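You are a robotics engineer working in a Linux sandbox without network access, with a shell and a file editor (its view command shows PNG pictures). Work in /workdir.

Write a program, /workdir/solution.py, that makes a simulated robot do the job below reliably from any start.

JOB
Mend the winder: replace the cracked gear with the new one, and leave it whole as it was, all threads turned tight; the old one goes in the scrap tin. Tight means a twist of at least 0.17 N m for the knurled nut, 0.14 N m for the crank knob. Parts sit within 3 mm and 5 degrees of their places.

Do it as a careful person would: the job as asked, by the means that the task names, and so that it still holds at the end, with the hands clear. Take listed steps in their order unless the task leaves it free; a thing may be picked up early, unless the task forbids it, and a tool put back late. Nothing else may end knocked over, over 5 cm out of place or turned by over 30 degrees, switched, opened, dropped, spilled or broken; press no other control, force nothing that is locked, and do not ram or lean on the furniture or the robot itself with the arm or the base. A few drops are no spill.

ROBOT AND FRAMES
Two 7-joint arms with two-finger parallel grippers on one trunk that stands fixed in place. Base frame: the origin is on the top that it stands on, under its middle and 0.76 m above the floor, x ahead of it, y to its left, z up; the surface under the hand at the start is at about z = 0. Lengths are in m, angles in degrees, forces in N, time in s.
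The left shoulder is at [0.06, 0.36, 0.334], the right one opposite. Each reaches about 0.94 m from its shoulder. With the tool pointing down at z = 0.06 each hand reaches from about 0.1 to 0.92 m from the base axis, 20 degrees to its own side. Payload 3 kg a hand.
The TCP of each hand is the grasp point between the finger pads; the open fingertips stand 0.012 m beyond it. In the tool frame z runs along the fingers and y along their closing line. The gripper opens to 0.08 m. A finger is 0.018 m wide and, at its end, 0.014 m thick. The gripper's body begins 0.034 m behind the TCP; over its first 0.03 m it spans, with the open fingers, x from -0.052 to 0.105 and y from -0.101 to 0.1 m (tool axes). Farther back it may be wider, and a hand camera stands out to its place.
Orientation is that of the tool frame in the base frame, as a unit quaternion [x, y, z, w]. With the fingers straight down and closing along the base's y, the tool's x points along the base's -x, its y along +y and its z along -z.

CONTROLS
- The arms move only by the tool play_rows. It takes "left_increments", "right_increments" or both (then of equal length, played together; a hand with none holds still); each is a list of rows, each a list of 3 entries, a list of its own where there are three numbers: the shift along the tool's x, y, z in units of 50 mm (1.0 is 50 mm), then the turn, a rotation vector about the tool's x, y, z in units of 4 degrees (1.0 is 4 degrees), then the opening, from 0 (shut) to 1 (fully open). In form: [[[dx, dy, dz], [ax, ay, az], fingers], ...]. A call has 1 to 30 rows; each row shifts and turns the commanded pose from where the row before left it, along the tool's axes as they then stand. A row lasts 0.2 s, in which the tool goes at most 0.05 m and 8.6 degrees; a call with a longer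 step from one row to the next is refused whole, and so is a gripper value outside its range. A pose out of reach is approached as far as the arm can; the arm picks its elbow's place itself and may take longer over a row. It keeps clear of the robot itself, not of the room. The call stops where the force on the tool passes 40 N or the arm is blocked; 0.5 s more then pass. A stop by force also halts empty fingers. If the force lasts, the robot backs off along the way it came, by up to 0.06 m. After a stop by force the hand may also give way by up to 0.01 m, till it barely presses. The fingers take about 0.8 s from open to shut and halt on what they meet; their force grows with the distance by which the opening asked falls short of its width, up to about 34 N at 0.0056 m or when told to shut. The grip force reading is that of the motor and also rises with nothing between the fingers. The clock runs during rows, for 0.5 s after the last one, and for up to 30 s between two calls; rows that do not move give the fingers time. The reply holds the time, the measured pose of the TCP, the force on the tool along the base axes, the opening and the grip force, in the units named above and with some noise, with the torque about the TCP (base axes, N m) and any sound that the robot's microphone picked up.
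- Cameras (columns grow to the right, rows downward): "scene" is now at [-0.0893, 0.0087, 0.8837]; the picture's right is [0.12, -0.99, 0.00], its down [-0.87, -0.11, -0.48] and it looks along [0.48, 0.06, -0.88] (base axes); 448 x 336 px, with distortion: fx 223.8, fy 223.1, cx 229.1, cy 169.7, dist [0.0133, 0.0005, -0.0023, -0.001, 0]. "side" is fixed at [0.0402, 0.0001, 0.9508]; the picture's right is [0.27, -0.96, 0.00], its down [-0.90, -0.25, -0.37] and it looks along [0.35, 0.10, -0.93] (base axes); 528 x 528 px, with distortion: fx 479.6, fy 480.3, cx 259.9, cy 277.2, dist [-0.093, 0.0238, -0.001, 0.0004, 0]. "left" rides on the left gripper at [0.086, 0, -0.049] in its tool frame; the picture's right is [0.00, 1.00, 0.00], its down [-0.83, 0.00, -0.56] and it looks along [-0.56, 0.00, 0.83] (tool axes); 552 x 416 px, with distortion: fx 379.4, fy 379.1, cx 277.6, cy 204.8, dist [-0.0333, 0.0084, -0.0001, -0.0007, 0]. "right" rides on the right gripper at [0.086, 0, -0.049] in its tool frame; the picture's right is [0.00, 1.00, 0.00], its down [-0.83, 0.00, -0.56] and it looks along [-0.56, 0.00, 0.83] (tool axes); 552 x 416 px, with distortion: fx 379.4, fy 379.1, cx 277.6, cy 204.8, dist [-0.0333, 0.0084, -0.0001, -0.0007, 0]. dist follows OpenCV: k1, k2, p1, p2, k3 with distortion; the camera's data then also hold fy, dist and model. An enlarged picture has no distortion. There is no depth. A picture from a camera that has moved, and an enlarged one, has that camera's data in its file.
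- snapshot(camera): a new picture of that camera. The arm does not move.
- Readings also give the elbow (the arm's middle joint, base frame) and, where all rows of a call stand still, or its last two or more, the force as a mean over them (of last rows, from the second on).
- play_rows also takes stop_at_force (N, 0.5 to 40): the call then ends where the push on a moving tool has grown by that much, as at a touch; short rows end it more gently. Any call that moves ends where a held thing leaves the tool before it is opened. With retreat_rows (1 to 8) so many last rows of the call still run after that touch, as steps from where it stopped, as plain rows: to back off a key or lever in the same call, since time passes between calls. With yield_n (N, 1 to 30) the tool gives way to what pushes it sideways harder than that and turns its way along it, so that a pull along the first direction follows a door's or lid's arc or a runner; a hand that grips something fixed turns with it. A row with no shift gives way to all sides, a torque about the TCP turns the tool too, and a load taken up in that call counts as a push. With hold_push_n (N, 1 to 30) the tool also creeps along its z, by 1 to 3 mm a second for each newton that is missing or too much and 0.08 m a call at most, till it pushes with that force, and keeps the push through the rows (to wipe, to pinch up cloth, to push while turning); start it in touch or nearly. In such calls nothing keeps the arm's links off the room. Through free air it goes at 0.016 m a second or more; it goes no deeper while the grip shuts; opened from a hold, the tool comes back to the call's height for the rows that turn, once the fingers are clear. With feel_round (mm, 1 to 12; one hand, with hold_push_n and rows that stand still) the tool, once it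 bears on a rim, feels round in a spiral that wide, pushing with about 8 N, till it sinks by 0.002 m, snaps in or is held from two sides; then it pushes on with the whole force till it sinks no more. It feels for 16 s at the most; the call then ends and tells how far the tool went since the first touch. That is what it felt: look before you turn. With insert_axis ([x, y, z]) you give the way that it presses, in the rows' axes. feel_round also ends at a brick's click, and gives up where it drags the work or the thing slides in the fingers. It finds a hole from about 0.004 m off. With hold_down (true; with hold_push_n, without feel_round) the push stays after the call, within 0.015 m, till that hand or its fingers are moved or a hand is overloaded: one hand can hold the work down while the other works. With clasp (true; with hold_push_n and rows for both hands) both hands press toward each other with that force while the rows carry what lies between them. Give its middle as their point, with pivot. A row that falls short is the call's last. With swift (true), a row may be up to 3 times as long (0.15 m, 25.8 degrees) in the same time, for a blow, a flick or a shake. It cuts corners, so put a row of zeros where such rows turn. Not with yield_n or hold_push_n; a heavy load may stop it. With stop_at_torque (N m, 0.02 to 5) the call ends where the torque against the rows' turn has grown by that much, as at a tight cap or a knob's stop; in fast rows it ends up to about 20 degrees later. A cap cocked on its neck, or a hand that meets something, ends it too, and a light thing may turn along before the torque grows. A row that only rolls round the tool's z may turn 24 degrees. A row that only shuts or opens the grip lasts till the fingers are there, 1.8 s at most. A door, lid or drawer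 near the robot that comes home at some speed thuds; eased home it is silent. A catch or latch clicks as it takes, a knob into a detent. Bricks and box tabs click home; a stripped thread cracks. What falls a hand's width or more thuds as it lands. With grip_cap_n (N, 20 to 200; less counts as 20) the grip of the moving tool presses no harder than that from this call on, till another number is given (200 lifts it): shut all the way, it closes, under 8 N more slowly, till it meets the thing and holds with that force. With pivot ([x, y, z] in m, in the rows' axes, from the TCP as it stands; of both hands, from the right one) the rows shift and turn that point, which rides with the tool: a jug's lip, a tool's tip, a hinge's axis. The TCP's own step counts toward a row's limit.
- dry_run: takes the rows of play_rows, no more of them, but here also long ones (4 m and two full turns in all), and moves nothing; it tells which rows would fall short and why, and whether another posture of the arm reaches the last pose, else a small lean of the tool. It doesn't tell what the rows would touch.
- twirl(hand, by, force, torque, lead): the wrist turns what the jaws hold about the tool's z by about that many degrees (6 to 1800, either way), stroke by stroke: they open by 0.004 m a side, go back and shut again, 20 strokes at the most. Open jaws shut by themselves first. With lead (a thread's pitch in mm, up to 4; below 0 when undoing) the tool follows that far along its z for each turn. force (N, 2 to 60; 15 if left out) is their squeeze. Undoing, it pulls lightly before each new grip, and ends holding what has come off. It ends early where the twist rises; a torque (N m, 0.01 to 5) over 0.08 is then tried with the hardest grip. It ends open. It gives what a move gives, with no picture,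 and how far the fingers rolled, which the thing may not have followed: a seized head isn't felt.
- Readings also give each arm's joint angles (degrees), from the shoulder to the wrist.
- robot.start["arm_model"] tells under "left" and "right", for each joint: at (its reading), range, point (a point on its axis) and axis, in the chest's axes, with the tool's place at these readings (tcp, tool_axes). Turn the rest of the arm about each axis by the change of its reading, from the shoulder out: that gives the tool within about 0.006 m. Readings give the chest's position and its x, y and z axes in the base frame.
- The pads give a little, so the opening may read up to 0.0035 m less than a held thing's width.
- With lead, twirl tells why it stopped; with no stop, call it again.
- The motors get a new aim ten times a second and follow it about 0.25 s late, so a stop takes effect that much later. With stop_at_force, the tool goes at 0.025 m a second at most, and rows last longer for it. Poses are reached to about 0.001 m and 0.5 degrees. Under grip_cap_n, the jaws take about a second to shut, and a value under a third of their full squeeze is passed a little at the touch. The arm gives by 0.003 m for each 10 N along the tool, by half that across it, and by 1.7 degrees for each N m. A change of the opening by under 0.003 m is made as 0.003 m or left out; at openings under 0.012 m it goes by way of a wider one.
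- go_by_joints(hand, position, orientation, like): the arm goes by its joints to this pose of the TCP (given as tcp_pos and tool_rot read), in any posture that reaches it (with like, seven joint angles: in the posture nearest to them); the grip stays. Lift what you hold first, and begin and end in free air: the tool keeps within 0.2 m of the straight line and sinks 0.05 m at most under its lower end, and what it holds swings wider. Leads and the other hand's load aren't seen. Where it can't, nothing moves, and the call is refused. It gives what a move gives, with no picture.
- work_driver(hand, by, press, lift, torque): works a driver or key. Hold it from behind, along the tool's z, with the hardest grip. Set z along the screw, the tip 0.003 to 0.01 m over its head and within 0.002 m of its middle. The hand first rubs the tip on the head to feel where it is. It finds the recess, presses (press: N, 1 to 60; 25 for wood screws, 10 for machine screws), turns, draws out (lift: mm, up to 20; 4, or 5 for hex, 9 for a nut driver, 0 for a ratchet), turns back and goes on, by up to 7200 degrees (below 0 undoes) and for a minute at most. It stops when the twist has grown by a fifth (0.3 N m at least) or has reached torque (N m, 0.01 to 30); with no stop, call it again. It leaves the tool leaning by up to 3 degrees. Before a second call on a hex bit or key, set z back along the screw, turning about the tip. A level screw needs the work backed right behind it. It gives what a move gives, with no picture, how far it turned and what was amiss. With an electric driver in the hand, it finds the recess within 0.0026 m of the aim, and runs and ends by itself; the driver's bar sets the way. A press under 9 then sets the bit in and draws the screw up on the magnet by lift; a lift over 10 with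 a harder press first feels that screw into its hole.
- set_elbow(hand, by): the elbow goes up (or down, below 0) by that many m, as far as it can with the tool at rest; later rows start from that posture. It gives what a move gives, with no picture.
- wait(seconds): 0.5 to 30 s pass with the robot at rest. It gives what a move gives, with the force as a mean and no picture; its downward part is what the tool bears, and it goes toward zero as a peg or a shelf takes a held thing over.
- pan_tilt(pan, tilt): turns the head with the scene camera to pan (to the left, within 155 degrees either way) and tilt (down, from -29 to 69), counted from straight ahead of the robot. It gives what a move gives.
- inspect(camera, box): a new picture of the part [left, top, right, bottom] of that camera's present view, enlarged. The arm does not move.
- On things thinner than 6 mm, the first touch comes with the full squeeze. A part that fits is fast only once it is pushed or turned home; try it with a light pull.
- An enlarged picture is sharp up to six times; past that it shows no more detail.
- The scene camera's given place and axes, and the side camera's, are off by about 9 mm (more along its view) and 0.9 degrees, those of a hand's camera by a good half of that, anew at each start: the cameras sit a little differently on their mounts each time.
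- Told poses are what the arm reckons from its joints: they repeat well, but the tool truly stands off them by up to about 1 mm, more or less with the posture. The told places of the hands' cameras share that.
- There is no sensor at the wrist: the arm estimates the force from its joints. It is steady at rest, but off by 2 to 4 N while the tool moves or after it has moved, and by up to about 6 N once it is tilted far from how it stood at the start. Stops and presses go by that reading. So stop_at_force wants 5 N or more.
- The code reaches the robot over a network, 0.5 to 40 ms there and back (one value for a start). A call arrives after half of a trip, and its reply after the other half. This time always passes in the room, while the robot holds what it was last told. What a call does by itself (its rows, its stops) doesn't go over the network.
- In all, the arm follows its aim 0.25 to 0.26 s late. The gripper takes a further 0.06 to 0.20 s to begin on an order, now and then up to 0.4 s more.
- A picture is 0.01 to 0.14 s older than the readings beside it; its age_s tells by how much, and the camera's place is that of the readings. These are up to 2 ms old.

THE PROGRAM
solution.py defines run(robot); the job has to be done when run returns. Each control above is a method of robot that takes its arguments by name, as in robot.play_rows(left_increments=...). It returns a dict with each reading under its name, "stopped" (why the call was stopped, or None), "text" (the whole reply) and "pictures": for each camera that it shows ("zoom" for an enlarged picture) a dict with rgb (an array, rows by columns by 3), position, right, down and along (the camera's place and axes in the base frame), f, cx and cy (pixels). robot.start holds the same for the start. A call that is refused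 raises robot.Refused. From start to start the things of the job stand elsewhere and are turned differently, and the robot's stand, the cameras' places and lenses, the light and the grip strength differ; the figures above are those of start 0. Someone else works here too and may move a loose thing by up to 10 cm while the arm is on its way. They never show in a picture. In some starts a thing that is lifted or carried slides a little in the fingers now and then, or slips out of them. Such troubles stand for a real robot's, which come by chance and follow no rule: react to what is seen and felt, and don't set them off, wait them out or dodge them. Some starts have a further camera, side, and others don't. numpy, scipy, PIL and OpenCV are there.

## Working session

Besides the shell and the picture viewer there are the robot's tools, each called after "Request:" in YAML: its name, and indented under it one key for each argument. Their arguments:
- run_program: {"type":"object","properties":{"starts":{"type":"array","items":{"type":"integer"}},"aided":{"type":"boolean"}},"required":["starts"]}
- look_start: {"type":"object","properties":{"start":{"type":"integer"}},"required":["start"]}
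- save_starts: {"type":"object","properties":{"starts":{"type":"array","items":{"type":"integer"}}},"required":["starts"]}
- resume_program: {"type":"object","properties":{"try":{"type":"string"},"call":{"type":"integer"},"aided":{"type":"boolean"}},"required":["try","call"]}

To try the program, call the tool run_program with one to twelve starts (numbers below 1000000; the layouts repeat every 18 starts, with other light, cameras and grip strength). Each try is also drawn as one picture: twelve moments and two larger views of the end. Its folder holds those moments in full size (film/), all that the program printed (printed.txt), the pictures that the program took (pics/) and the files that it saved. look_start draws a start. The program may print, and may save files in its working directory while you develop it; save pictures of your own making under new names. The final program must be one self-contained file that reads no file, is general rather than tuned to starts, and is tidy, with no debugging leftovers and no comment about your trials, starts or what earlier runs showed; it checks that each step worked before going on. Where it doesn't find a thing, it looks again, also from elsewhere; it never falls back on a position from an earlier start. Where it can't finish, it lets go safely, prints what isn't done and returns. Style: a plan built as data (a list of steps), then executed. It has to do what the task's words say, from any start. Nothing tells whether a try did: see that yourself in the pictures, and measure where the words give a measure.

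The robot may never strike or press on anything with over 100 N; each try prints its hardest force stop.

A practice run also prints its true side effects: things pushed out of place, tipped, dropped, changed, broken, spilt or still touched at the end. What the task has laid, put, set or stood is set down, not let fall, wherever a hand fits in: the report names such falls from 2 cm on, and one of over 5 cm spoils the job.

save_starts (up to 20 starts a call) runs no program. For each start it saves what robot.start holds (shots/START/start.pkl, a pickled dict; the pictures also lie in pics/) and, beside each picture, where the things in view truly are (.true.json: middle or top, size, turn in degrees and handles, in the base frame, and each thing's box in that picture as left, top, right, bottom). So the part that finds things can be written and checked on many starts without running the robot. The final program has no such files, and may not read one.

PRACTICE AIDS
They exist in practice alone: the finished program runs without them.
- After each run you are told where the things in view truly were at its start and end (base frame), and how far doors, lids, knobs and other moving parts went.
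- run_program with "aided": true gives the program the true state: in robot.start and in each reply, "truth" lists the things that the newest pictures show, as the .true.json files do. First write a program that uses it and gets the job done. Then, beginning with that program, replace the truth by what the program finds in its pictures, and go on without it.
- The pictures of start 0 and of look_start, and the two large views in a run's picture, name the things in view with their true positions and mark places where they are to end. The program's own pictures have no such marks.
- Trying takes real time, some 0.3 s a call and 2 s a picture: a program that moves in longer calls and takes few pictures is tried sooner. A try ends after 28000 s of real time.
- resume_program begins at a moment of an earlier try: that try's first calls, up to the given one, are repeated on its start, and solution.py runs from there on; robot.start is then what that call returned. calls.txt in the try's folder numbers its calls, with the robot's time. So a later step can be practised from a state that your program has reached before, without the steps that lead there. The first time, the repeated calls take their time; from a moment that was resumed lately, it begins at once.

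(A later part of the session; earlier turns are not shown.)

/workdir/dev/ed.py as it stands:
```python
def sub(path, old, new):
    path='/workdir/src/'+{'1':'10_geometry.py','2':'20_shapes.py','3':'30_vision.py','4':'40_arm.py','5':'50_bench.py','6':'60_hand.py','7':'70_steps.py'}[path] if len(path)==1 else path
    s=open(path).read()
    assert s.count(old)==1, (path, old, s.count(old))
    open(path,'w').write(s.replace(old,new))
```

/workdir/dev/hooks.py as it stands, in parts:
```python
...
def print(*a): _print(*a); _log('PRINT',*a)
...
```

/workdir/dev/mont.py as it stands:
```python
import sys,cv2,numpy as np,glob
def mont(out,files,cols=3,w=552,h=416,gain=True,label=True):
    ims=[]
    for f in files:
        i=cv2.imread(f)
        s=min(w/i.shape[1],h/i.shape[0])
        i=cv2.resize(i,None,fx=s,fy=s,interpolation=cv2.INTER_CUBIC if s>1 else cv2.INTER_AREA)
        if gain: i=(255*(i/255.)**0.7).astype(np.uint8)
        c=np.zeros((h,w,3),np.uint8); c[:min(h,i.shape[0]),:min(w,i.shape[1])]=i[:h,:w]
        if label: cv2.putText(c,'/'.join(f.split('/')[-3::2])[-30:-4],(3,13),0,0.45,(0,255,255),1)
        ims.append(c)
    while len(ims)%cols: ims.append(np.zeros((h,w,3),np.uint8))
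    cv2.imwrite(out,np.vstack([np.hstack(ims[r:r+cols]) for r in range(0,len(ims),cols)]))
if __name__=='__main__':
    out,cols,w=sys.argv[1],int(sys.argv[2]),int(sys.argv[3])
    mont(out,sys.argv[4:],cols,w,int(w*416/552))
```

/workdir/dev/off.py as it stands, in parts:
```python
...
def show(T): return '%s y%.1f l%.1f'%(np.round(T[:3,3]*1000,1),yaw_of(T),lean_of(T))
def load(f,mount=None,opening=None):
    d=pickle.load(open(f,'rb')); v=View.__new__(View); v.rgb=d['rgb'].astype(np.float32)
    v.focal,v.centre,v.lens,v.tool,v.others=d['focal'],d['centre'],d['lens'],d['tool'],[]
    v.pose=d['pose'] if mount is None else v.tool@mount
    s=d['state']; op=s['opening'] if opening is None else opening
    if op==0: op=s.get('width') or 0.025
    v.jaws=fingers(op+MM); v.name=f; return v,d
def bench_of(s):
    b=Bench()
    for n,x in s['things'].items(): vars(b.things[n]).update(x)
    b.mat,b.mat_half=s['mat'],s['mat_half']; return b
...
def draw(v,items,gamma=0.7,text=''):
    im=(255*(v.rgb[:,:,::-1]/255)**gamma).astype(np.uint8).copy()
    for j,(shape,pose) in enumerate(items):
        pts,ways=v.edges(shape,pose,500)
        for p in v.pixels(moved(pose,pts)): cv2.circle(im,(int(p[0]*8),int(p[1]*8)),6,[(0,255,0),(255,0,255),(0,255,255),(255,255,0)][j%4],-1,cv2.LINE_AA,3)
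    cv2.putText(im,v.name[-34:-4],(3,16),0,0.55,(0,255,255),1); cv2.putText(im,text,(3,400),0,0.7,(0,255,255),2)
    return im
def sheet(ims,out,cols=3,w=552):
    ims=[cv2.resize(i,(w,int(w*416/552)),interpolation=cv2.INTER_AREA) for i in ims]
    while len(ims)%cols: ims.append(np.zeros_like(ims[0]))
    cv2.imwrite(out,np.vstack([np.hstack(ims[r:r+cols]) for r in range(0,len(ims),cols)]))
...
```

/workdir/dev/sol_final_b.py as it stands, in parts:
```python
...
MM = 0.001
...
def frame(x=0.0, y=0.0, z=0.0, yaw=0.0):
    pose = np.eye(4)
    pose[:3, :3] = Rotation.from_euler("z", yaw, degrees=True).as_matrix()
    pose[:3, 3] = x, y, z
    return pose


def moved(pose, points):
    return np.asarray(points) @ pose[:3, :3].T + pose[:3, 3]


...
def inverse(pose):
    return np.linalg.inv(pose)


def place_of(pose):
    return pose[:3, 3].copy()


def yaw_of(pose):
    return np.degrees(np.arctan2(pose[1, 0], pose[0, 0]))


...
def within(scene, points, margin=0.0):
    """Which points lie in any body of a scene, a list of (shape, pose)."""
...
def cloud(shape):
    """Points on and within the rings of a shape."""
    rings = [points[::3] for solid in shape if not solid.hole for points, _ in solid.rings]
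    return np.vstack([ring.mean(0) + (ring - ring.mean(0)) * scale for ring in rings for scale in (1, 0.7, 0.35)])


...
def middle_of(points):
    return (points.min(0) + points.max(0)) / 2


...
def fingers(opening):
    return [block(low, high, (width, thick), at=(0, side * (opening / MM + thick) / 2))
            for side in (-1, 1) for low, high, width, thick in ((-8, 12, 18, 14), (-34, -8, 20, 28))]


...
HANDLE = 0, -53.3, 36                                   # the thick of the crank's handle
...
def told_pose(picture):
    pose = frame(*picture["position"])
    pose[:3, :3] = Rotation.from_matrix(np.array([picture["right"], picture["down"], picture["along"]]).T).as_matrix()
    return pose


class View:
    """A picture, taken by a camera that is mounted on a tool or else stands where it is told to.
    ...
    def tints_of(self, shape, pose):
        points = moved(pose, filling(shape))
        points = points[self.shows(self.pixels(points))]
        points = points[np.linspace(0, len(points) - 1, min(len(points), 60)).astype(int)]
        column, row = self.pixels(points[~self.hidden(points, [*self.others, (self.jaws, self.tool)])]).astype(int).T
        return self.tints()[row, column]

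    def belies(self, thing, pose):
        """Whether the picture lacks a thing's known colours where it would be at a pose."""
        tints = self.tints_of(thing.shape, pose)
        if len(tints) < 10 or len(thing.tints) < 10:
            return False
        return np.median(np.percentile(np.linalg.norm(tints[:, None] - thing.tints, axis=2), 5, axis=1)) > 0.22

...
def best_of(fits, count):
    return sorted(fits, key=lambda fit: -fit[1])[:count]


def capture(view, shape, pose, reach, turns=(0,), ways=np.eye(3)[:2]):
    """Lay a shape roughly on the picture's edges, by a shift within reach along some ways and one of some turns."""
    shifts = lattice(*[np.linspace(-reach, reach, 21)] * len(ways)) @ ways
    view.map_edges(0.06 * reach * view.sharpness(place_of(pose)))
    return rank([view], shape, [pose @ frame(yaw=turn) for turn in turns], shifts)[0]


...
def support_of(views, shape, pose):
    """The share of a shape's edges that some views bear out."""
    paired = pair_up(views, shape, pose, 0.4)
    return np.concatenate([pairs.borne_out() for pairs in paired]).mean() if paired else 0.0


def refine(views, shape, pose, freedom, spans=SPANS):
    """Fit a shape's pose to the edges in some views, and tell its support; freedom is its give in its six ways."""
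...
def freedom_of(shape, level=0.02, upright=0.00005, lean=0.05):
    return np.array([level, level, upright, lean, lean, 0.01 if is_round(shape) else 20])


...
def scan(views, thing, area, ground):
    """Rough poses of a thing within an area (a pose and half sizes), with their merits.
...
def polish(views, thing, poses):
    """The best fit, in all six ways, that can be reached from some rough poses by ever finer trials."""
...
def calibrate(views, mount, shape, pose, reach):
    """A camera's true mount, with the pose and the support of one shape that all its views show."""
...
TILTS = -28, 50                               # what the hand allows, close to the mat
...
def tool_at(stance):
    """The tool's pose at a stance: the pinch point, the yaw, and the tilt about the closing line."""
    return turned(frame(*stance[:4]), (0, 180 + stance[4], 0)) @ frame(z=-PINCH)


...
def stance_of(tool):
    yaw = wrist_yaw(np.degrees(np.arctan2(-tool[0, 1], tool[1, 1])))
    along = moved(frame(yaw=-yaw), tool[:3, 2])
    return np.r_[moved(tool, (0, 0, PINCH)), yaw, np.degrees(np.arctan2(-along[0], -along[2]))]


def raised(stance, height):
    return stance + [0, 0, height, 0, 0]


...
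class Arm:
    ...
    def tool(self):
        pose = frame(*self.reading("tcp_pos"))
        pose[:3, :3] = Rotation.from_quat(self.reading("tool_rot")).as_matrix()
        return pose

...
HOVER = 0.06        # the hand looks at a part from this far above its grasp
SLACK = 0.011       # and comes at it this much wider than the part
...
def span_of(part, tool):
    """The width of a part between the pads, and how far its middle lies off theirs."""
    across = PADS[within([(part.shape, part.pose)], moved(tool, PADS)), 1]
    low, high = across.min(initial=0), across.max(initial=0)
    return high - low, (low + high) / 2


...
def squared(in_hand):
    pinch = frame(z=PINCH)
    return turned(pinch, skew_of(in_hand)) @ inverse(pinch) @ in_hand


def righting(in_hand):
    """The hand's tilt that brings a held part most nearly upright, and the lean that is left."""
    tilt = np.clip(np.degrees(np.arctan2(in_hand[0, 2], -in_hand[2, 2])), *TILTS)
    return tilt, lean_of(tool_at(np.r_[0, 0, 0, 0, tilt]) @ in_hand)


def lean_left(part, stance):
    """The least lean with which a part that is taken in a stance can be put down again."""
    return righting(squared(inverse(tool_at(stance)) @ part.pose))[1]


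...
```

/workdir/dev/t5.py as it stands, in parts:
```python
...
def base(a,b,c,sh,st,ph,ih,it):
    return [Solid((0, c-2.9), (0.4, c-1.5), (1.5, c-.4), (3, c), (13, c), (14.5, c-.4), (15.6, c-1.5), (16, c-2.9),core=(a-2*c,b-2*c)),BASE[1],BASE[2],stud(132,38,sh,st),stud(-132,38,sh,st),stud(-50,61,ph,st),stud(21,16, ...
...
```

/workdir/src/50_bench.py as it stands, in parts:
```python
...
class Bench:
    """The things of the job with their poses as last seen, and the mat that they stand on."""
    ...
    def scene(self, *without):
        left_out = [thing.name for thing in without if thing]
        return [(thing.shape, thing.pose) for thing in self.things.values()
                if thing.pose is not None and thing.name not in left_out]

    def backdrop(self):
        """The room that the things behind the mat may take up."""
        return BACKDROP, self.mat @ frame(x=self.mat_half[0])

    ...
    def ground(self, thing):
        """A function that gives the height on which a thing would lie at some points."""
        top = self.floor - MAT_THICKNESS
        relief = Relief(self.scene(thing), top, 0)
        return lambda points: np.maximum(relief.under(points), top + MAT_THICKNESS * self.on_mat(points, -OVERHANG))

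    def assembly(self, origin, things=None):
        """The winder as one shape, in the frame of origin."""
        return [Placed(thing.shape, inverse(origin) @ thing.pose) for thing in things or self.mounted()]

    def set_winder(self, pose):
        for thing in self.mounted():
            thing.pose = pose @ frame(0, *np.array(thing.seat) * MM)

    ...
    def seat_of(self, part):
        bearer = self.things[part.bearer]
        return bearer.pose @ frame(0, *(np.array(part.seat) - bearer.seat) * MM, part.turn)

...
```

View /tmp/m.png

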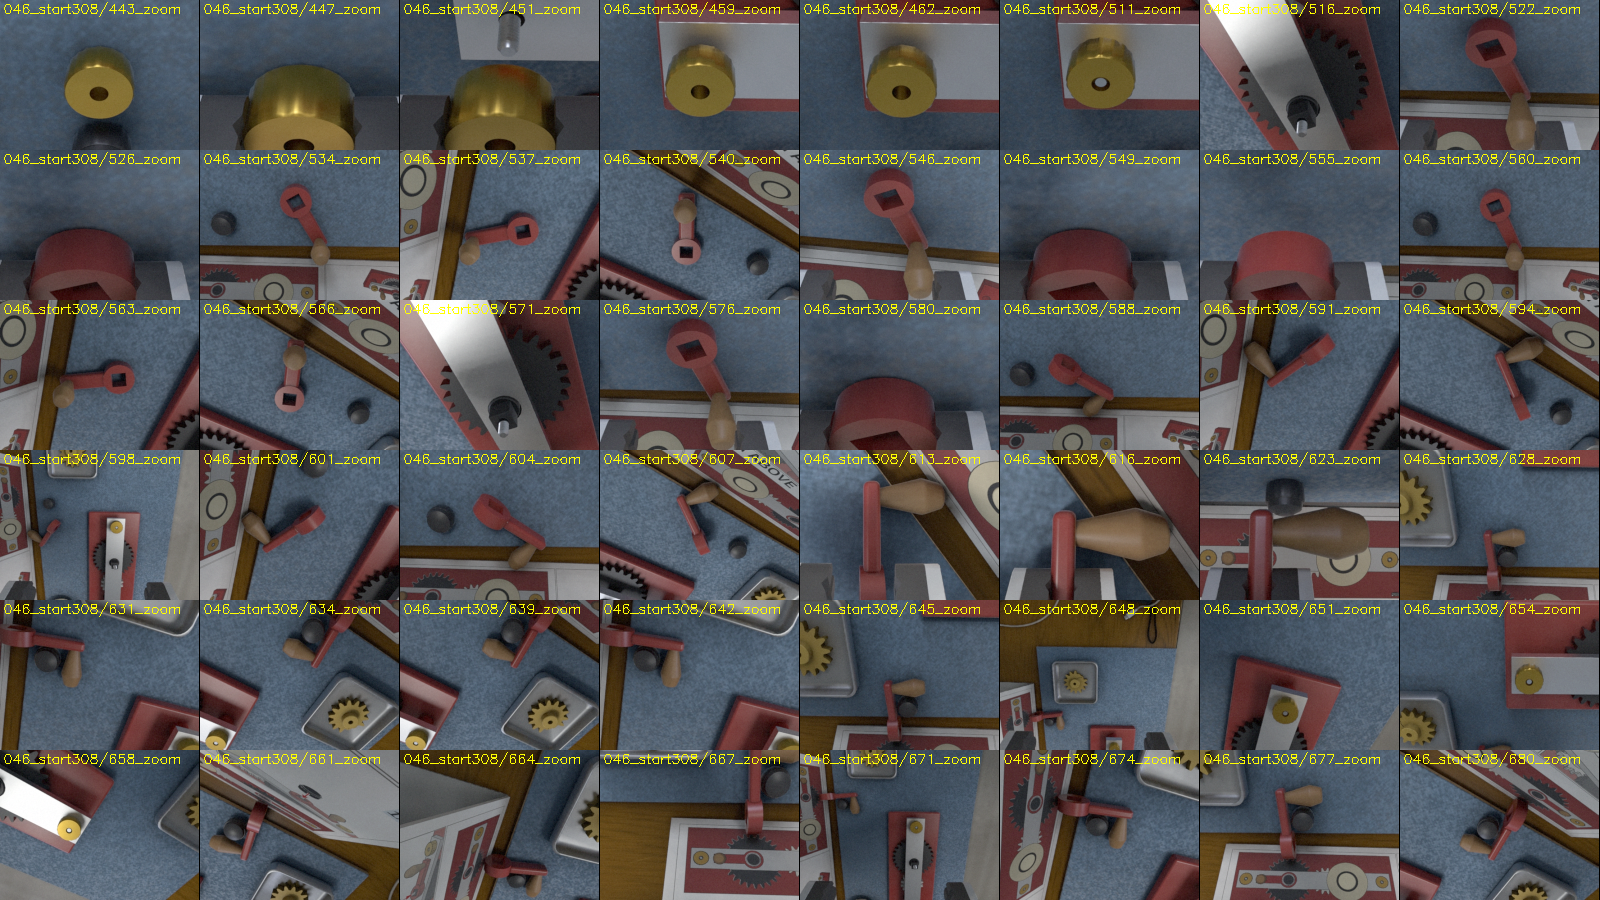

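```bash
cd /workdir && cat dev/off.py | cut -c1-240; echo ------; cat dev/r12.py | cut -c1-240; echo -----; cat runs/046_start308/pics/628_zoom.json | cut -c1-600; ls runs/*_start110/state_17.pkl runs/*_start2/state_17.pkl runs/*_start20/state_17.pkl runs/*_start38/state_17.pkl 2>/dev/null; sed -n '545,635p' runs/046_start308/calls.txt | grep -v dry_run | tr '\n' ';'
```

```text
import sys,glob,pickle,time,os
exec(''.join(open(f).read() for f in sorted(glob.glob('/workdir/src/[1-7]*.py'))))
np.set_printoptions(suppress=True,linewidth=200,precision=2)
def show(T): return '%s y%.1f l%.1f'%(np.round(T[:3,3]*1000,1),yaw_of(T),lean_of(T))
def load(f,mount=None,opening=None):
    d=pickle.load(open(f,'rb')); v=View.__new__(View); v.rgb=d['rgb'].astype(np.float32)
    v.focal,v.centre,v.lens,v.tool,v.others=d['focal'],d['centre'],d['lens'],d['tool'],[]
    v.pose=d['pose'] if mount is None else v.tool@mount
    s=d['state']; op=s['opening'] if opening is None else opening
    if op==0: op=s.get('width') or 0.025
    v.jaws=fingers(op+MM); v.name=f; return v,d
def bench_of(s):
    b=Bench()
    for n,x in s['things'].items(): vars(b.things[n]).update(x)
    b.mat,b.mat_half=s['mat'],s['mat_half']; return b
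def hand_of(v,s):
    h=Hand.__new__(Hand); h.bench=bench_of(s); h.photograph=lambda *a,**k:v; h.held=None; return h
def draw(v,items,gamma=0.7,text=''):
    im=(255*(v.rgb[:,:,::-1]/255)**gamma).astype(np.uint8).copy()
    for j,(shape,pose) in enumerate(items):
        pts,ways=v.edges(shape,pose,500)
        for p in v.pixels(moved(pose,pts)): cv2.circle(im,(int(p[0]*8),int(p[1]*8)),6,[(0,255,0),(255,0,255),(0,255,255),(255,255,0)][j%4],-1,cv2.LINE_AA,3)
    cv2.putText(im,v.name[-34:-4],(3,16),0,0.55,(0,255,255),1); cv2.putText(im,text,(3,400),0,0.7,(0,255,255),2)
    return im
def sheet(ims,out,cols=3,w=552):
    ims=[cv2.resize(i,(w,int(w*416/552)),interpolation=cv2.INTER_AREA) for i in ims]
    while len(ims)%cols: ims.append(np.zeros_like(ims[0]))
    cv2.imwrite(out,np.vstack([np.hstack(ims[r:r+cols]) for r in range(0,len(ims),cols)]))
def truth(d,name,near=None):
    key={'right nut':'knurled nut','left nut':'knurled nut','knob':'crank knob','plate':'bridge plate','cone':'winding cone','tin':'scrap tin'}.get(name,name)
    return [(t.get('centre',t.get('top')),t.get('yaw'),t.get('tilt')) for t in d['truth'] if t['name']==key]
def old_mount(run):
    """recalibrate an old run's mount"""
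    fn='/tmp/mount_%s.npy'%run
    if os.path.exists(fn): return np.load(fn)
    fs=sorted(glob.glob('/workdir/runs/%s/*_cal.pkl'%run)); v,d=load(fs[0]); m=inverse(v.tool)@v.pose
    views=[load(f,m)[0] for f in fs]; b=bench_of(d['state']); marks=[b.things[n] for n in('plate','right nut','left nut')]
    for v in views: v.others=b.scene(*marks)
    m2,pose,sup=calibrate(views,m,b.assembly(b.base.pose,marks),b.base.pose,0.006); print(run,'recal',change_between(m,m2),show(pose),sup)
    np.save(fn,m2); return m2
------
exec(open('/workdir/dev/off.py').read())
# replay make_outs: r12.py glob [extra.py]
import re
if len(sys.argv)>2: exec(open(sys.argv[2]).read())
_p=polish; L=[]
def polish(*a): r=_p(*a); L.append(r); return r
def replay(f):
    fs=sorted(glob.glob(f.replace('_out0_','_out?_'))); vs=[load(x,opening=0.08) for x in fs]; d=vs[0][1]; views=[v for v,_ in vs]
    name=re.sub(r'.*_out0_','',f)[:-4].replace('_',' '); s=d['before']; h=hand_of(None,s); it=list(views)
    def hov(*a):
        if not it: raise OutOfReach()
    h.hover_over=hov; h.photograph=lambda *a:it.pop(0); h.arm=type('A',(),dict(stance=s['stance']))
    p=h.bench.things[name]; del L[:]; t=time.time(); ok=h.make_out(p); pose,sup=max(L,key=lambda r:r[1]); mid=middle_of(moved(pose,cloud(p.shape)))
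    tr=truth(d,name); tr=min(tr,key=lambda t:np.linalg.norm(np.array(t[0])-mid)) if tr else None
    err=np.linalg.norm(np.array(tr[0])-mid)*1e3 if tr else -1; was=np.linalg.norm(np.array(tr[0])-middle_of(moved(s['things'][name]['pose'],cloud(p.shape))))*1e3 if tr else -1
    print('%s %s sup %.2f (old %.2f) lean %.0f true %s err %.0f was %.0f %.0fs'%(f[14:-4].replace('_start','_').replace('_out0',''),'OK' if ok else 'NO',sup,d['fits'][-1][1][1],lean_of(pose),tr and tr[2],err,was,time.time()-t),flush=True)
    return views,p,pose,h
if __name__=='__main__':
    for f in (open(sys.argv[1]).read().split() if sys.argv[1].endswith('.txt') else sorted(glob.glob('/workdir/runs/'+sys.argv[1]+'_out0_*.pkl'))): replay(f)
-----
{"position": [0.3782, -0.0352, 0.25], "right": [0.0006, 1.0, 0.0008], "down": [0.8243, -0.001, 0.5662], "along": [0.5662, 0.0003, -0.8243], "f": 612.6, "cx": 326.9, "cy": 325.0, "age_s": 0.034}
runs/021_start2/state_17.pkl
runs/031_start38/state_17.pkl
runs/032_start110/state_17.pkl
545 1208.6 s inspect;547 1212.5 s play_rows;548 1212.5 s inspect;550 1219.1 s play_rows;551 1219.1 s inspect;555 1252.2 s play_rows;556 1252.2 s inspect;557 1256.1 s play_rows;558 1257.0 s play_rows;559 1257.0 s inspect;560 1258.9 s play_rows;564 1266.3 s play_rows;565 1268.2 s play_rows;566 1268.3 s inspect;567 1271.5 s play_rows;568 1273.2 s play_rows;570 1275.2 s play_rows;571 1275.2 s inspect;573 1279.0 s play_rows;574 1279.0 s inspect;576 1282.9 s play_rows;577 1282.9 s inspect;578 1316.0 s play_rows;580 1317.6 s play_rows;581 1317.7 s inspect;583 1321.5 s play_rows;584 1321.5 s inspect;586 1325.3 s play_rows;587 1325.3 s inspect;589 1358.9 s play_rows;590 1358.9 s inspect;592 1378.2 s play_rows;593 1378.2 s inspect;595 1382.1 s play_rows;596 1382.1 s inspect;598 1388.7 s play_rows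;599 1388.8 s inspect;601 1421.7 s play_rows;602 1421.7 s inspect;604 1425.5 s play_rows;605 1425.6 s inspect;607 1429.4 s play_rows;608 1429.4 s inspect;610 1462.9 s play_rows;611 1462.9 s inspect;613 1487.7 s play_rows;614 1487.7 s inspect;616 1491.5 s play_rows;617 1491.5 s inspect;619 1498.2 s play_rows;620 1498.2 s inspect;622 1529.5 s play_rows;623 1529.5 s inspect;625 1533.4 s play_rows;626 1533.4 s inspect;628 1537.2 s play_rows;629 1537.2 s inspect;631 1570.8 s play_rows;632 1570.8 s inspect;634 1595.7 s play_rows;635 1595.7 s inspect;
```

```bash
cd /workdir && cat > dev/final_off.py <<'EOF'
exec(open('/workdir/dev/off.py').read())
import json
from PIL import Image
def pic(run,n):
    f='/workdir/runs/%s/pics/%03d_zoom'%(run,n) if n else '/workdir/runs/%s/pics/000_right'%run
    d=json.load(open(f+'.json')); d['rgb']=np.array(Image.open(f+'.png').convert('RGB')); return d
NOM=np.eye(4); NOM[:3,3]=[0.086,0,-0.049]
_s=pickle.load(open('/workdir/shots/0/start.pkl','rb')) if os.path.exists('/workdir/shots/0/start.pkl') else None
_t=frame(*_s['right_tcp_pos']); _t[:3,:3]=Rotation.from_quat(_s['right_tool_rot']).as_matrix(); NOM=inverse(_t)@told_pose(_s['pictures']['right'])
def view(run,n,mount,opening=0.08):
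    p=pic(run,n); v=View(p,told_pose(p)@inverse(NOM),mount,fingers(opening+MM)); v.name='%s_%d....'%(run,n); return v
def numbers(run): return sorted(int(os.path.basename(f).split('_')[0]) for f in glob.glob('/workdir/runs/%s/pics/*_zoom.png'%run))
def recal(run,x,y):
    fn='/tmp/mount_%s.pkl'%run
    if os.path.exists(fn): return pickle.load(open(fn,'rb'))
    b=Bench(); b.set_winder(frame(x,y,0.008)); m=NOM; ns=numbers(run)[:9]; marks=[b.things[n] for n in('plate','right nut','left nut')]
    for k,reach in((3,0.02),(9,0.006)):
        vs=[view(run,n,m) for n in ns[:k]]
        for v in vs: v.others=b.scene(*marks)
        m,pose,sup=calibrate(vs,m,b.assembly(b.base.pose,marks),b.base.pose,reach); b.set_winder(frame(*place_of(pose),yaw_of(pose))); print(show(pose),sup)
    pickle.dump((m,b.base.pose),open(fn,'wb')); return m,b.base.pose
EOF
cat > dev/r16.py <<'EOF'
exec(open('/workdir/dev/final_off.py').read())
R='046_start308'; m,base=recal(R,0.355,0.13)
s=pickle.load(open('/workdir/runs/032_start110/state_17.pkl','rb')); b=bench_of(s)
for n,t in b.things.items(): print(n,show(t.pose),t.mounted)
b.things['right nut'].mounted=True; b.things['right nut'].pose=b.seat_of(b.things['right nut'])
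c=b.things['crank']; c.upset=True; c.tints=[]
v=view(R,522,m); v.others=b.scene(c); p,sup=refine([v],c.shape,capture(v,c.shape,c.pose,0.012,np.arange(-15,16,3)),freedom_of(c.shape,lean=3)); print('crank',show(p),sup); c.tints=list(v.tints_of(c.shape,p))
ims=[]
for ns,mid in(((601,604,607),(0.50,0.04,0.02)),((628,631,634),(0.51,-0.055,0.02)),((674,677,680),(0.51,-0.055,0.02))):
    vs=[view(R,n,m) for n in ns]
    for v in vs: v.others=b.scene(c)
    t=time.time(); found=best_of(scan(vs,c,(frame(*mid),(0.036,0.036,0.012)),b.ground(c)),4); print([(show(p),round(float(x),2)) for p,x in found])
    p,sup=polish(vs,c,[f[0] for f in found]); print(ns,show(p),middle_of(moved(p,cloud(c.shape)))*1e3,'sup %.2f'%sup,[round(float(support_of([v],c.shape,p)),2) for v in vs],[v.belies(c,p) for v in vs],'backdrop',within([b.backdrop()],moved(p,cloud(c.shape))).mean(),time.time()-t)
    ims+=[draw(v,[(c.shape,p)]) for v in vs]; pickle.dump(p,open('/tmp/crank_%d.pkl'%ns[0],'wb'))
sheet(ims,'/tmp/m.png',3,480)
EOF
ls shots | head -3; python3 dev/r16.py
```

```text
0
1
10
[352.6 129.9   8.8] y0.3 l0.1 0.7872611464968153
[353.5 129.5   7.2] y-0.1 l0.2 0.8591291620929382
base [354.1 129.3   7.9] y0.1 l0.1 True
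right stud [354.5  -2.6  46. ] y0.1 l0.0 True
left stud [354.  261.5  46. ] y0.1 l0.1 True
crank pin [354.1  79.3  68.9] y0.1 l0.1 True
idler pin [353.9 150.4  24. ] y0.1 l0.1 True
large gear [354.1  79.3  23.9] y0.1 l0.1 True
small gear [353.9 193.3  23.9] y0.1 l0.1 True
cracked gear [ 444.4 -144.1   11.9] y0.0 l0.0 False
new gear [354.9 149.7  24.5] y0.4 l0.1 True
plate [353.8 129.4  46.2] y0.1 l0.1 True
right nut [354.6  -2.6  61.2] y0.1 l0.0 True
left nut [354.2 261.6  55.8] y0.1 l0.0 True
crank [478.9  37.3   7.9] y111.5 l2.4 False
knob [500.6 -42.4   7.9] y120.1 l0.0 False
cone [485.3 245.4   7.9] y20.2 l0.0 False
tin [ 444.9 -145.1    7.9] y0.0 l0.0 False
crank [478.1  38.2   8. ] y112.4 l2.1 0.9273084479371316
[('[488.8  13.7  32.5] y62.7 l87.4', 0.13), ('[486.6  14.1  11.9] y141.4 l87.0', 0.13), ('[557.7 -19.9  25.9] y180.0 l87.0', 0.13), ('[557.7 -16.1  11.9] y96.0 l87.4', 0.12)]
(601, 604, 607) [485.1  12.1  24.2] y12.6 l96.3 [516.7   25.6   21.63] sup 0.63 [0.63, 0.7, 0.55] [np.False_, np.False_, np.False_] backdrop 0.004317789291882556 23.247902631759644
[('[500.9 -54.5  46.5] y9.3 l87.4', 0.12), ('[539.9 -65.7  25.9] y-90.0 l87.0', 0.11), ('[496.7 -66.9  46.5] y177.3 l87.4', 0.11), ('[493.2 -62.9  11.9] y-179.1 l87.4', 0.11)]
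(628, 631, 634) [540.1 -63.3  36.3] y151.6 l98.8 [516.14 -43.76  29.94] sup 0.27 [0.36, 0.26, 0.18] [np.False_, np.False_, np.False_] backdrop 0.0 24.619805574417114
[('[501.5 -59.2  25.9] y102.9 l87.0', 0.14), ('[507.2 -55.9  25.9] y-179.1 l87.4', 0.14), ('[507.9 -54.5  32.5] y9.3 l87.4', 0.13), ('[503.7 -66.9  32.5] y177.3 l87.4', 0.13)]
(674, 677, 680) [509.5 -53.5  37.4] y12.6 l80.3 [523.04 -78.16  19.03] sup 0.23 [0.13, 0.31, 0.27] [np.True_, np.True_, np.True_] backdrop 0.0 26.018157720565796
```

View /tmp/m.png

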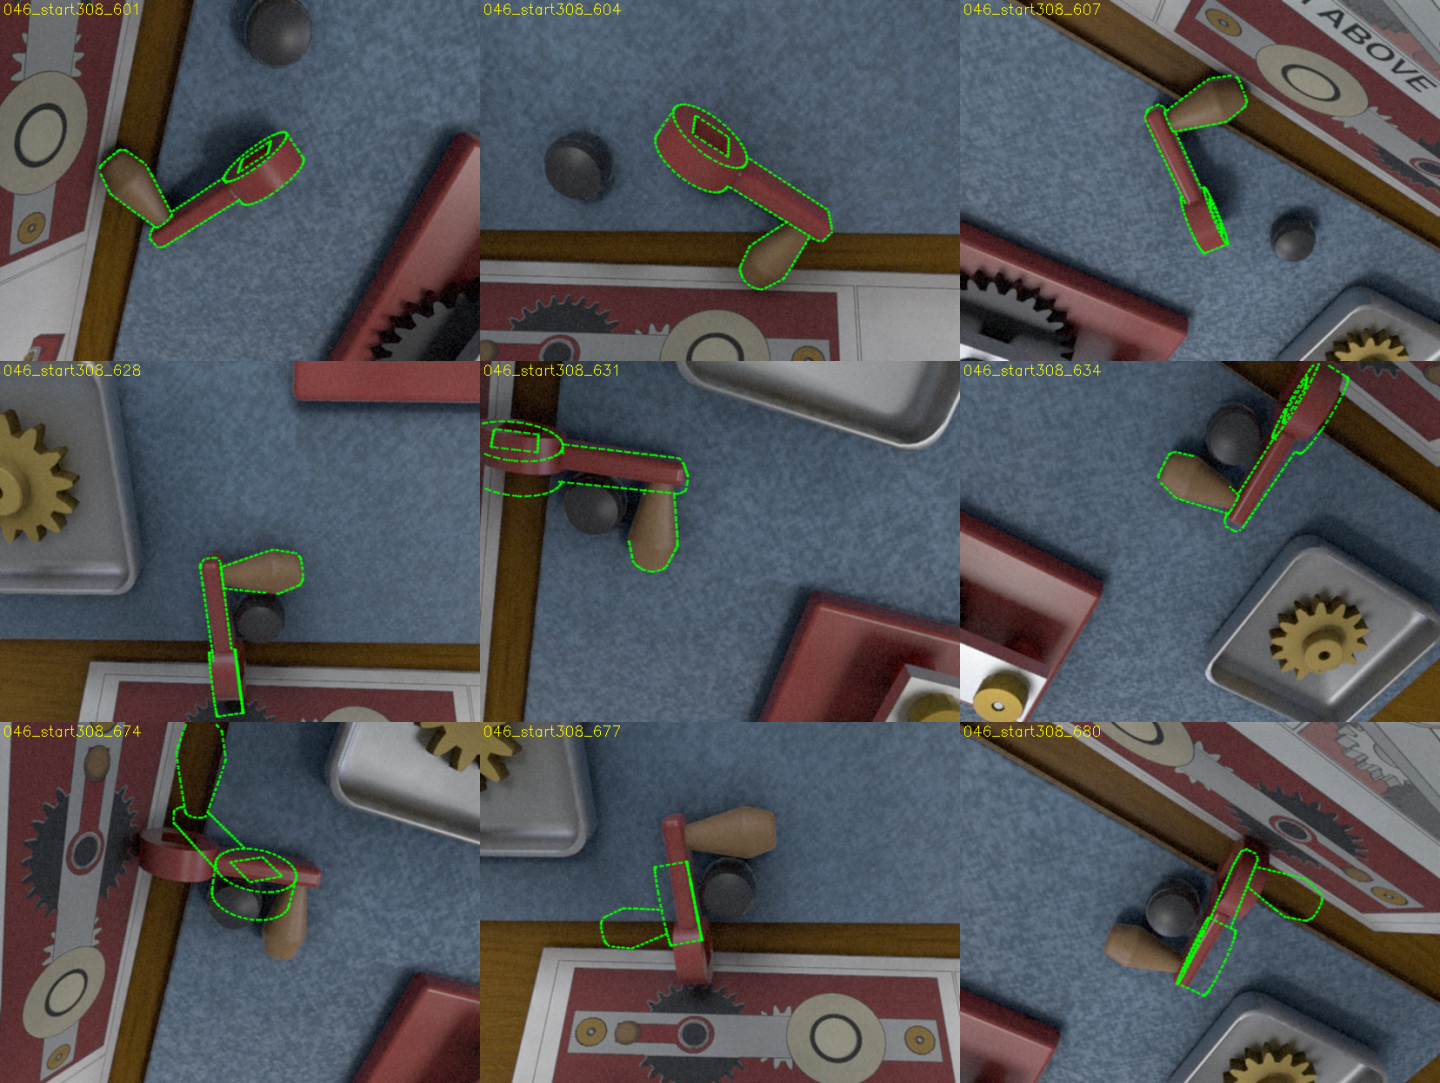

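```bash
cd /workdir && cat > dev/r17.py <<'EOF'
exec(open('/workdir/dev/final_off.py').read())
R='046_start308'; m,base=recal(R,0.355,0.13)
s=pickle.load(open('/workdir/runs/032_start110/state_17.pkl','rb')); b=bench_of(s); c=b.things['crank']; c.pose=pickle.load(open('/tmp/crank_601.pkl','rb')); c.upset=True
vs=[view(R,n,m,op) for n,op in((613,0.02),(616,0.008),(623,0.008))]
for v in vs: print(stance_of(v.tool)*[1e3,1e3,1e3,1,1])
ih=squared(inverse(vs[1].tool)@c.pose); print('pinch in part',moved(inverse(c.pose),stance_of(vs[1].tool)[:3])*1e3,'left',righting(ih))
p=vs[2].tool@ih; pts=moved(p,cloud(c.shape)); print(show(p),pts.min(0)*1e3,pts.max(0)*1e3,'handle',moved(p,np.array(HANDLE)*MM)*1e3)
k=b.things['knob']; ims=[draw(vs[0],[(c.shape,c.pose)]),draw(vs[1],[(c.shape,c.pose)]),draw(vs[2],[(c.shape,p),(k.shape,k.pose)])]
for n in(607,628,634):
    v=view(R,n,m); ims.append(draw(v,[(k.shape,k.pose),(c.shape,frame(z=0.008-pts[:,2].min())@p)]))
sheet(ims,'/tmp/m.png',3,480)
EOF
python3 dev/r17.py
```

```text
[509.93  34.1   81.6  232.68  36.05]
[509.69  33.74  20.91 233.15  36.03]
[460.09 -52.61  67.91  -0.02 -28.1 ]
pinch in part [  1.53 -32.12   6.79] left (np.float64(-28.0), np.float64(90.00498022207718))
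[471.7 -59.5  97.8] y-180.0 l89.8 [444.49 -59.57  37.06] [487.7  -11.31 113.89] handle [454.84 -23.33  47.43]
```

View /tmp/m.png

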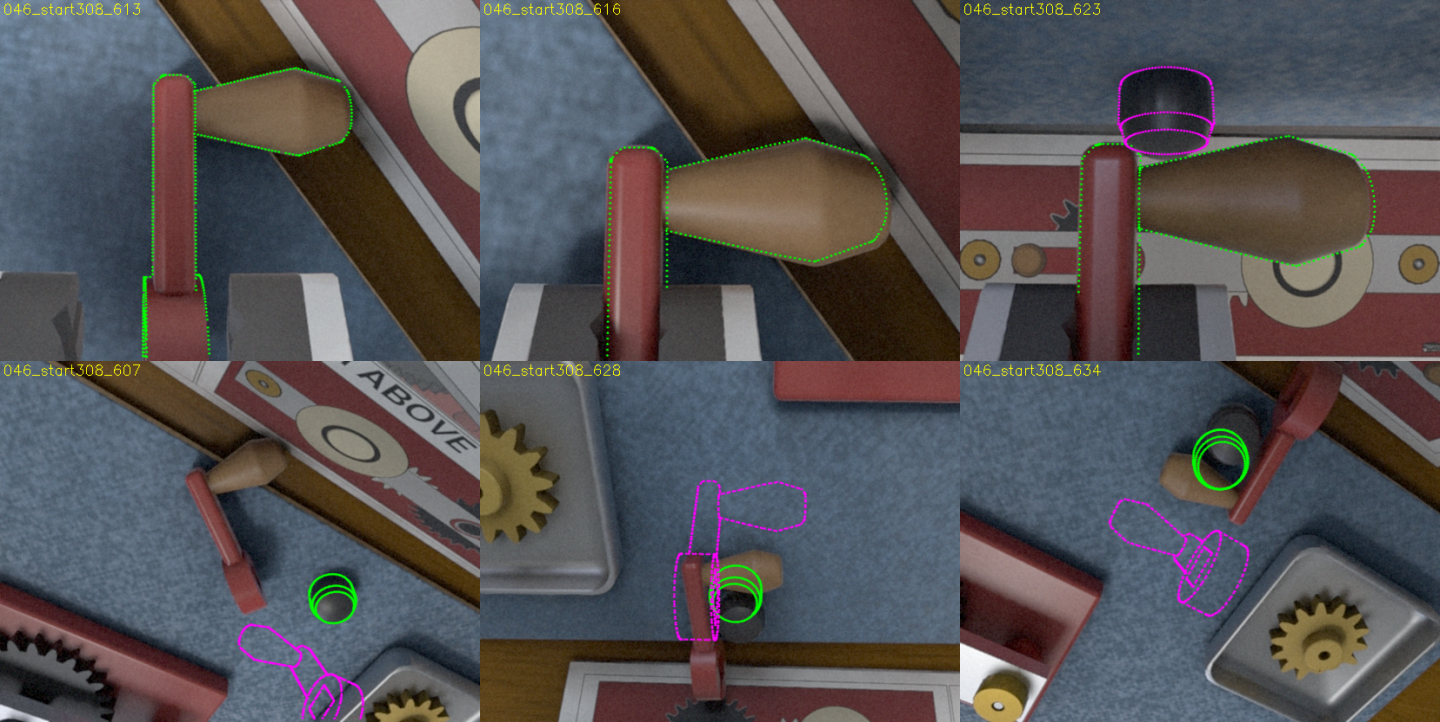

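```bash
cd /workdir && cat > /tmp/fix.py <<'EOF'
exec(open('dev/ed.py').read())
sub('6', '''    """The hand's tilt that brings a held part most nearly upright, and the lean that is left."""
    tilt = np.clip(np.degrees(np.arctan2(in_hand[0, 2], -in_hand[2, 2])), *TILTS)
''', '''    """The hand's tilt that brings a held part most nearly upright, and the lean that is left.

    No tilt rights a part that is held by its faces: that one is to lie flat on its side.
    """
    up = in_hand[:3, 0] * -np.sign(in_hand[2, 0]) if abs(in_hand[1, 2]) > 0.7 else in_hand[:3, 2]
    tilt = np.clip(np.degrees(np.arctan2(up[0], -up[2])), *TILTS)
''')
EOF
python3 /tmp/fix.py; python3 dev/r17.py | tail -2; cat dev/drop.py | cut -c1-260; echo ----; cat dev/x2.py | cut -c1-260; L=($(ls -v runs/046_start302/pics/*.png)); n=${#L[@]}; python3 dev/mont.py /tmp/m.png 8 200 ${L[@]:$((n-56)):40}
```

```text
pinch in part [  1.53 -32.12   6.79] left (np.float64(43.38368484037455), np.float64(90.01309441376932))
[471.7 -59.5  97.8] y-180.0 l89.8 [444.49 -59.57  37.06] [487.7  -11.31 113.89] handle [454.84 -23.33  47.43]

# ---- dev only: let go of carried parts on purpose, to practise the recovery
_DROP=dict(p=DROP_P if 'DROP_P' in globals() else 0.22,done=set(),rng=None)
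_play2=Arm.play
def _pd(self,free=True,**o):
    hand=_S.get('hand'); D=_DROP
    if D['rng'] is None: D['rng']=np.random.default_rng(_S['seed'])
    if hand and hand.held and self is hand.arm and not o and free and len(self.rows)>5 and _sys._getframe(1).f_code.co_name=='travel' and _S['step'] not in D['done']:
        D['done'].add(_S['step'])
        if D['rng'].random()<D['p']:
            rows=self.rows; k=int(D['rng'].integers(1,len(rows)-2)); w=float(min((hand.width+0.004)/0.08,1))
            rows=rows[:k]+[[r[0],r[1],w] for r in rows[k:k+3]]
            for i in range(0,len(rows),30): self.reply=self.robot.play_rows(right_increments=rows[i:i+30])
            _log('DROPPED',hand.held.name,'row',k,'of',len(self.rows),'at',_st(stance_of(self.tool)))
            self.rows=[]; self.rebase(); raise Trouble('dropped on purpose')
    return _play2(self,free,**o)
Arm.play=_pd
----
DROP_P=1.0

# ---- dev only: let go of carried parts on purpose, to practise the recovery
_DROP=dict(p=DROP_P if 'DROP_P' in globals() else 0.22,done=set(),rng=None)
_play2=Arm.play
def _pd(self,free=True,**o):
    hand=_S.get('hand'); D=_DROP
    if D['rng'] is None: D['rng']=np.random.default_rng(_S['seed'])
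    if hand and hand.held and self is hand.arm and not o and free and len(self.rows)>5 and _sys._getframe(1).f_code.co_name=='travel' and _S['step'] not in D['done']:
        D['done'].add(_S['step'])
        if D['rng'].random()<D['p']:
            rows=self.rows; k=int(D['rng'].integers(1,len(rows)-2)); w=float(min((hand.width+0.004)/0.08,1))
            rows=rows[:k]+[[r[0],r[1],w] for r in rows[k:k+3]]
            for i in range(0,len(rows),30): self.reply=self.robot.play_rows(right_increments=rows[i:i+30])
            _log('DROPPED',hand.held.name,'row',k,'of',len(self.rows),'at',_st(stance_of(self.tool)))
            self.rows=[]; self.rebase(); raise Trouble('dropped on purpose')
    return _play2(self,free,**o)
Arm.play=_pd

def flip_test(hand):
    arm=hand.arm; o=hand.bench.base.pose[:3,3]
    def mv(*s):
        with suppress(OutOfReach): arm.move(np.array(s,float)).play()
    hand.travel(np.r_[0.377,-0.179,0.2,0,0],opening=0.04)
    mv(0.377,-0.179,0.13,0,-26); mv(0.381,-0.18,0.13,180,50); mv(0.381,-0.18,0.09,180,50); mv(0.383,-0.18,0.11,210,0); mv(0.35,-0.132,0.12,180,50); mv(0.35,-0.132,0.13,105,0)
    _log('FLIPPED?',arm.reading('joint angles'),hand.is_twisted()); hand.untwist()
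    hand.travel(np.r_[0.414,-0.116,0.16,255,12],opening=0.04); mv(0.363,-0.092,0.13,84,-12); mv(0.346,-0.118,0.12,0,-28)
    _log('WOUND?',arm.reading('joint angles'),hand.is_twisted()); hand.untwist()
PLAN[6:]=[(put_on,'cone'),(flip_test,),(withdraw,)]
```

View /tmp/m.png

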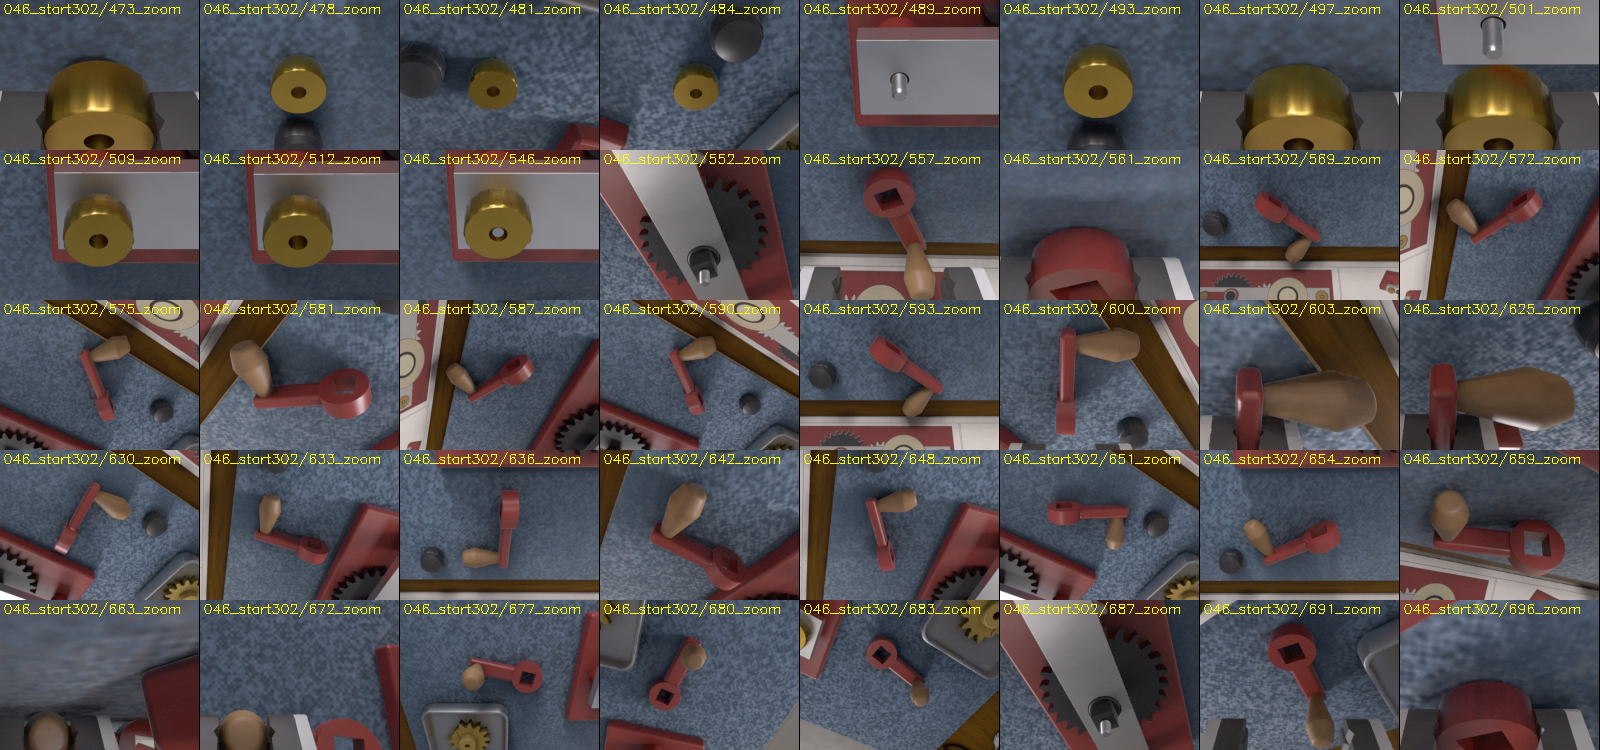

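```bash
cd /workdir && cat > dev/r18.py <<'EOF'
exec(open('/workdir/dev/final_off.py').read())
R='046_start302'; m,base=recal(R,0.355,0.08)
s=pickle.load(open('/workdir/runs/032_start110/state_17.pkl','rb')); b=bench_of(s); ch=frame(y=-0.05)
for t in b.things.values(): t.pose=ch@t.pose
b.mat=ch@b.mat
c=b.things['crank']; c.upset=True
v=view(R,557,m); v.others=b.scene(c); p,sup=refine([v],c.shape,capture(v,c.shape,c.pose,0.012,np.arange(-15,16,3)),freedom_of(c.shape,lean=3)); c.tints=list(v.tints_of(c.shape,p))
ims=[]
for ns,g in(((569,572,575),581),((587,590,593),600),((630,633,636),642),((648,651,654),659)):
    vs=[view(R,n,m) for n in ns]
    for v in vs: v.others=b.scene(c)
    gv=view(R,g,m); st=stance_of(gv.tool); mid=np.r_[st[:2],0.02]
    found=best_of(scan(vs,c,(frame(*mid),(0.045,0.045,0.012)),b.ground(c)),6)
    p,sup=polish(vs,c,[f[0] for f in found]); c.pose=p
    st2=raised(st,-HOVER); t=tool_at(st2); ih=inverse(t)@p
    print(ns,show(p),'sup %.2f'%sup,'stance',st2*[1e3,1e3,1e3,1,1],'pinch',moved(inverse(p),st2[:3])*1e3,'closing',(inverse(p)@t)[:3,1],'span',np.array(span_of(c,t))*1e3,'left',lean_left(c,st2),flush=True)
    ims.append(draw(gv,[(c.shape,p),(fingers(span_of(c,t)[0]+SLACK),t)])); pickle.dump(p,open('/tmp/crank302_%d.pkl'%ns[0],'wb'))
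sheet(ims,'/tmp/m.png',4,400)
EOF
python3 dev/r18.py
```

```text
[356.7  80.3   9.3] y-0.6 l0.0 0.75
[355.8  80.    8.4] y-0.1 l0.1 0.8764209754308764
(569, 572, 575) [476.  -25.8  24.9] y64.6 l88.4 sup 0.79 stance [486.64 -36.46  24.18 131.17   0.01] pinch [-1.38  1.78 14.88] closing [-0.12  0.97 -0.2 ] span [42. -5.] left 38.377435146147974
(587, 590, 593) [474.4 -24.3  24.5] y67.3 l88.1 sup 0.82 stance [499.8   -3.06  19.85 232.72  -0.3 ] pinch [ -0.8  -32.65   6.95] closing [-0.03 -0.01  1.  ] span [ 9.5 -0.5] left 89.99964215608557
(630, 633, 636) [446.1 -11.3  24.5] y11.6 l88.4 sup 0.69 stance [478.24 -18.43  20.09 119.67 -11.87] pinch [ -0.33 -32.5    6.85] closing [-0.13  0.86  0.5 ] span [55.    1.25] left 26.308484696275823
(648, 651, 654) [476.6   0.2  24.6] y-46.3 l87.9 sup 0.75 stance [463.89 -65.62  18.18  28.75 -25.9 ] pinch [ -0.86 -52.38  42.29] closing [-0.14  0.99  0.  ] span [20.25 -1.12] left 11.972843968943677
```

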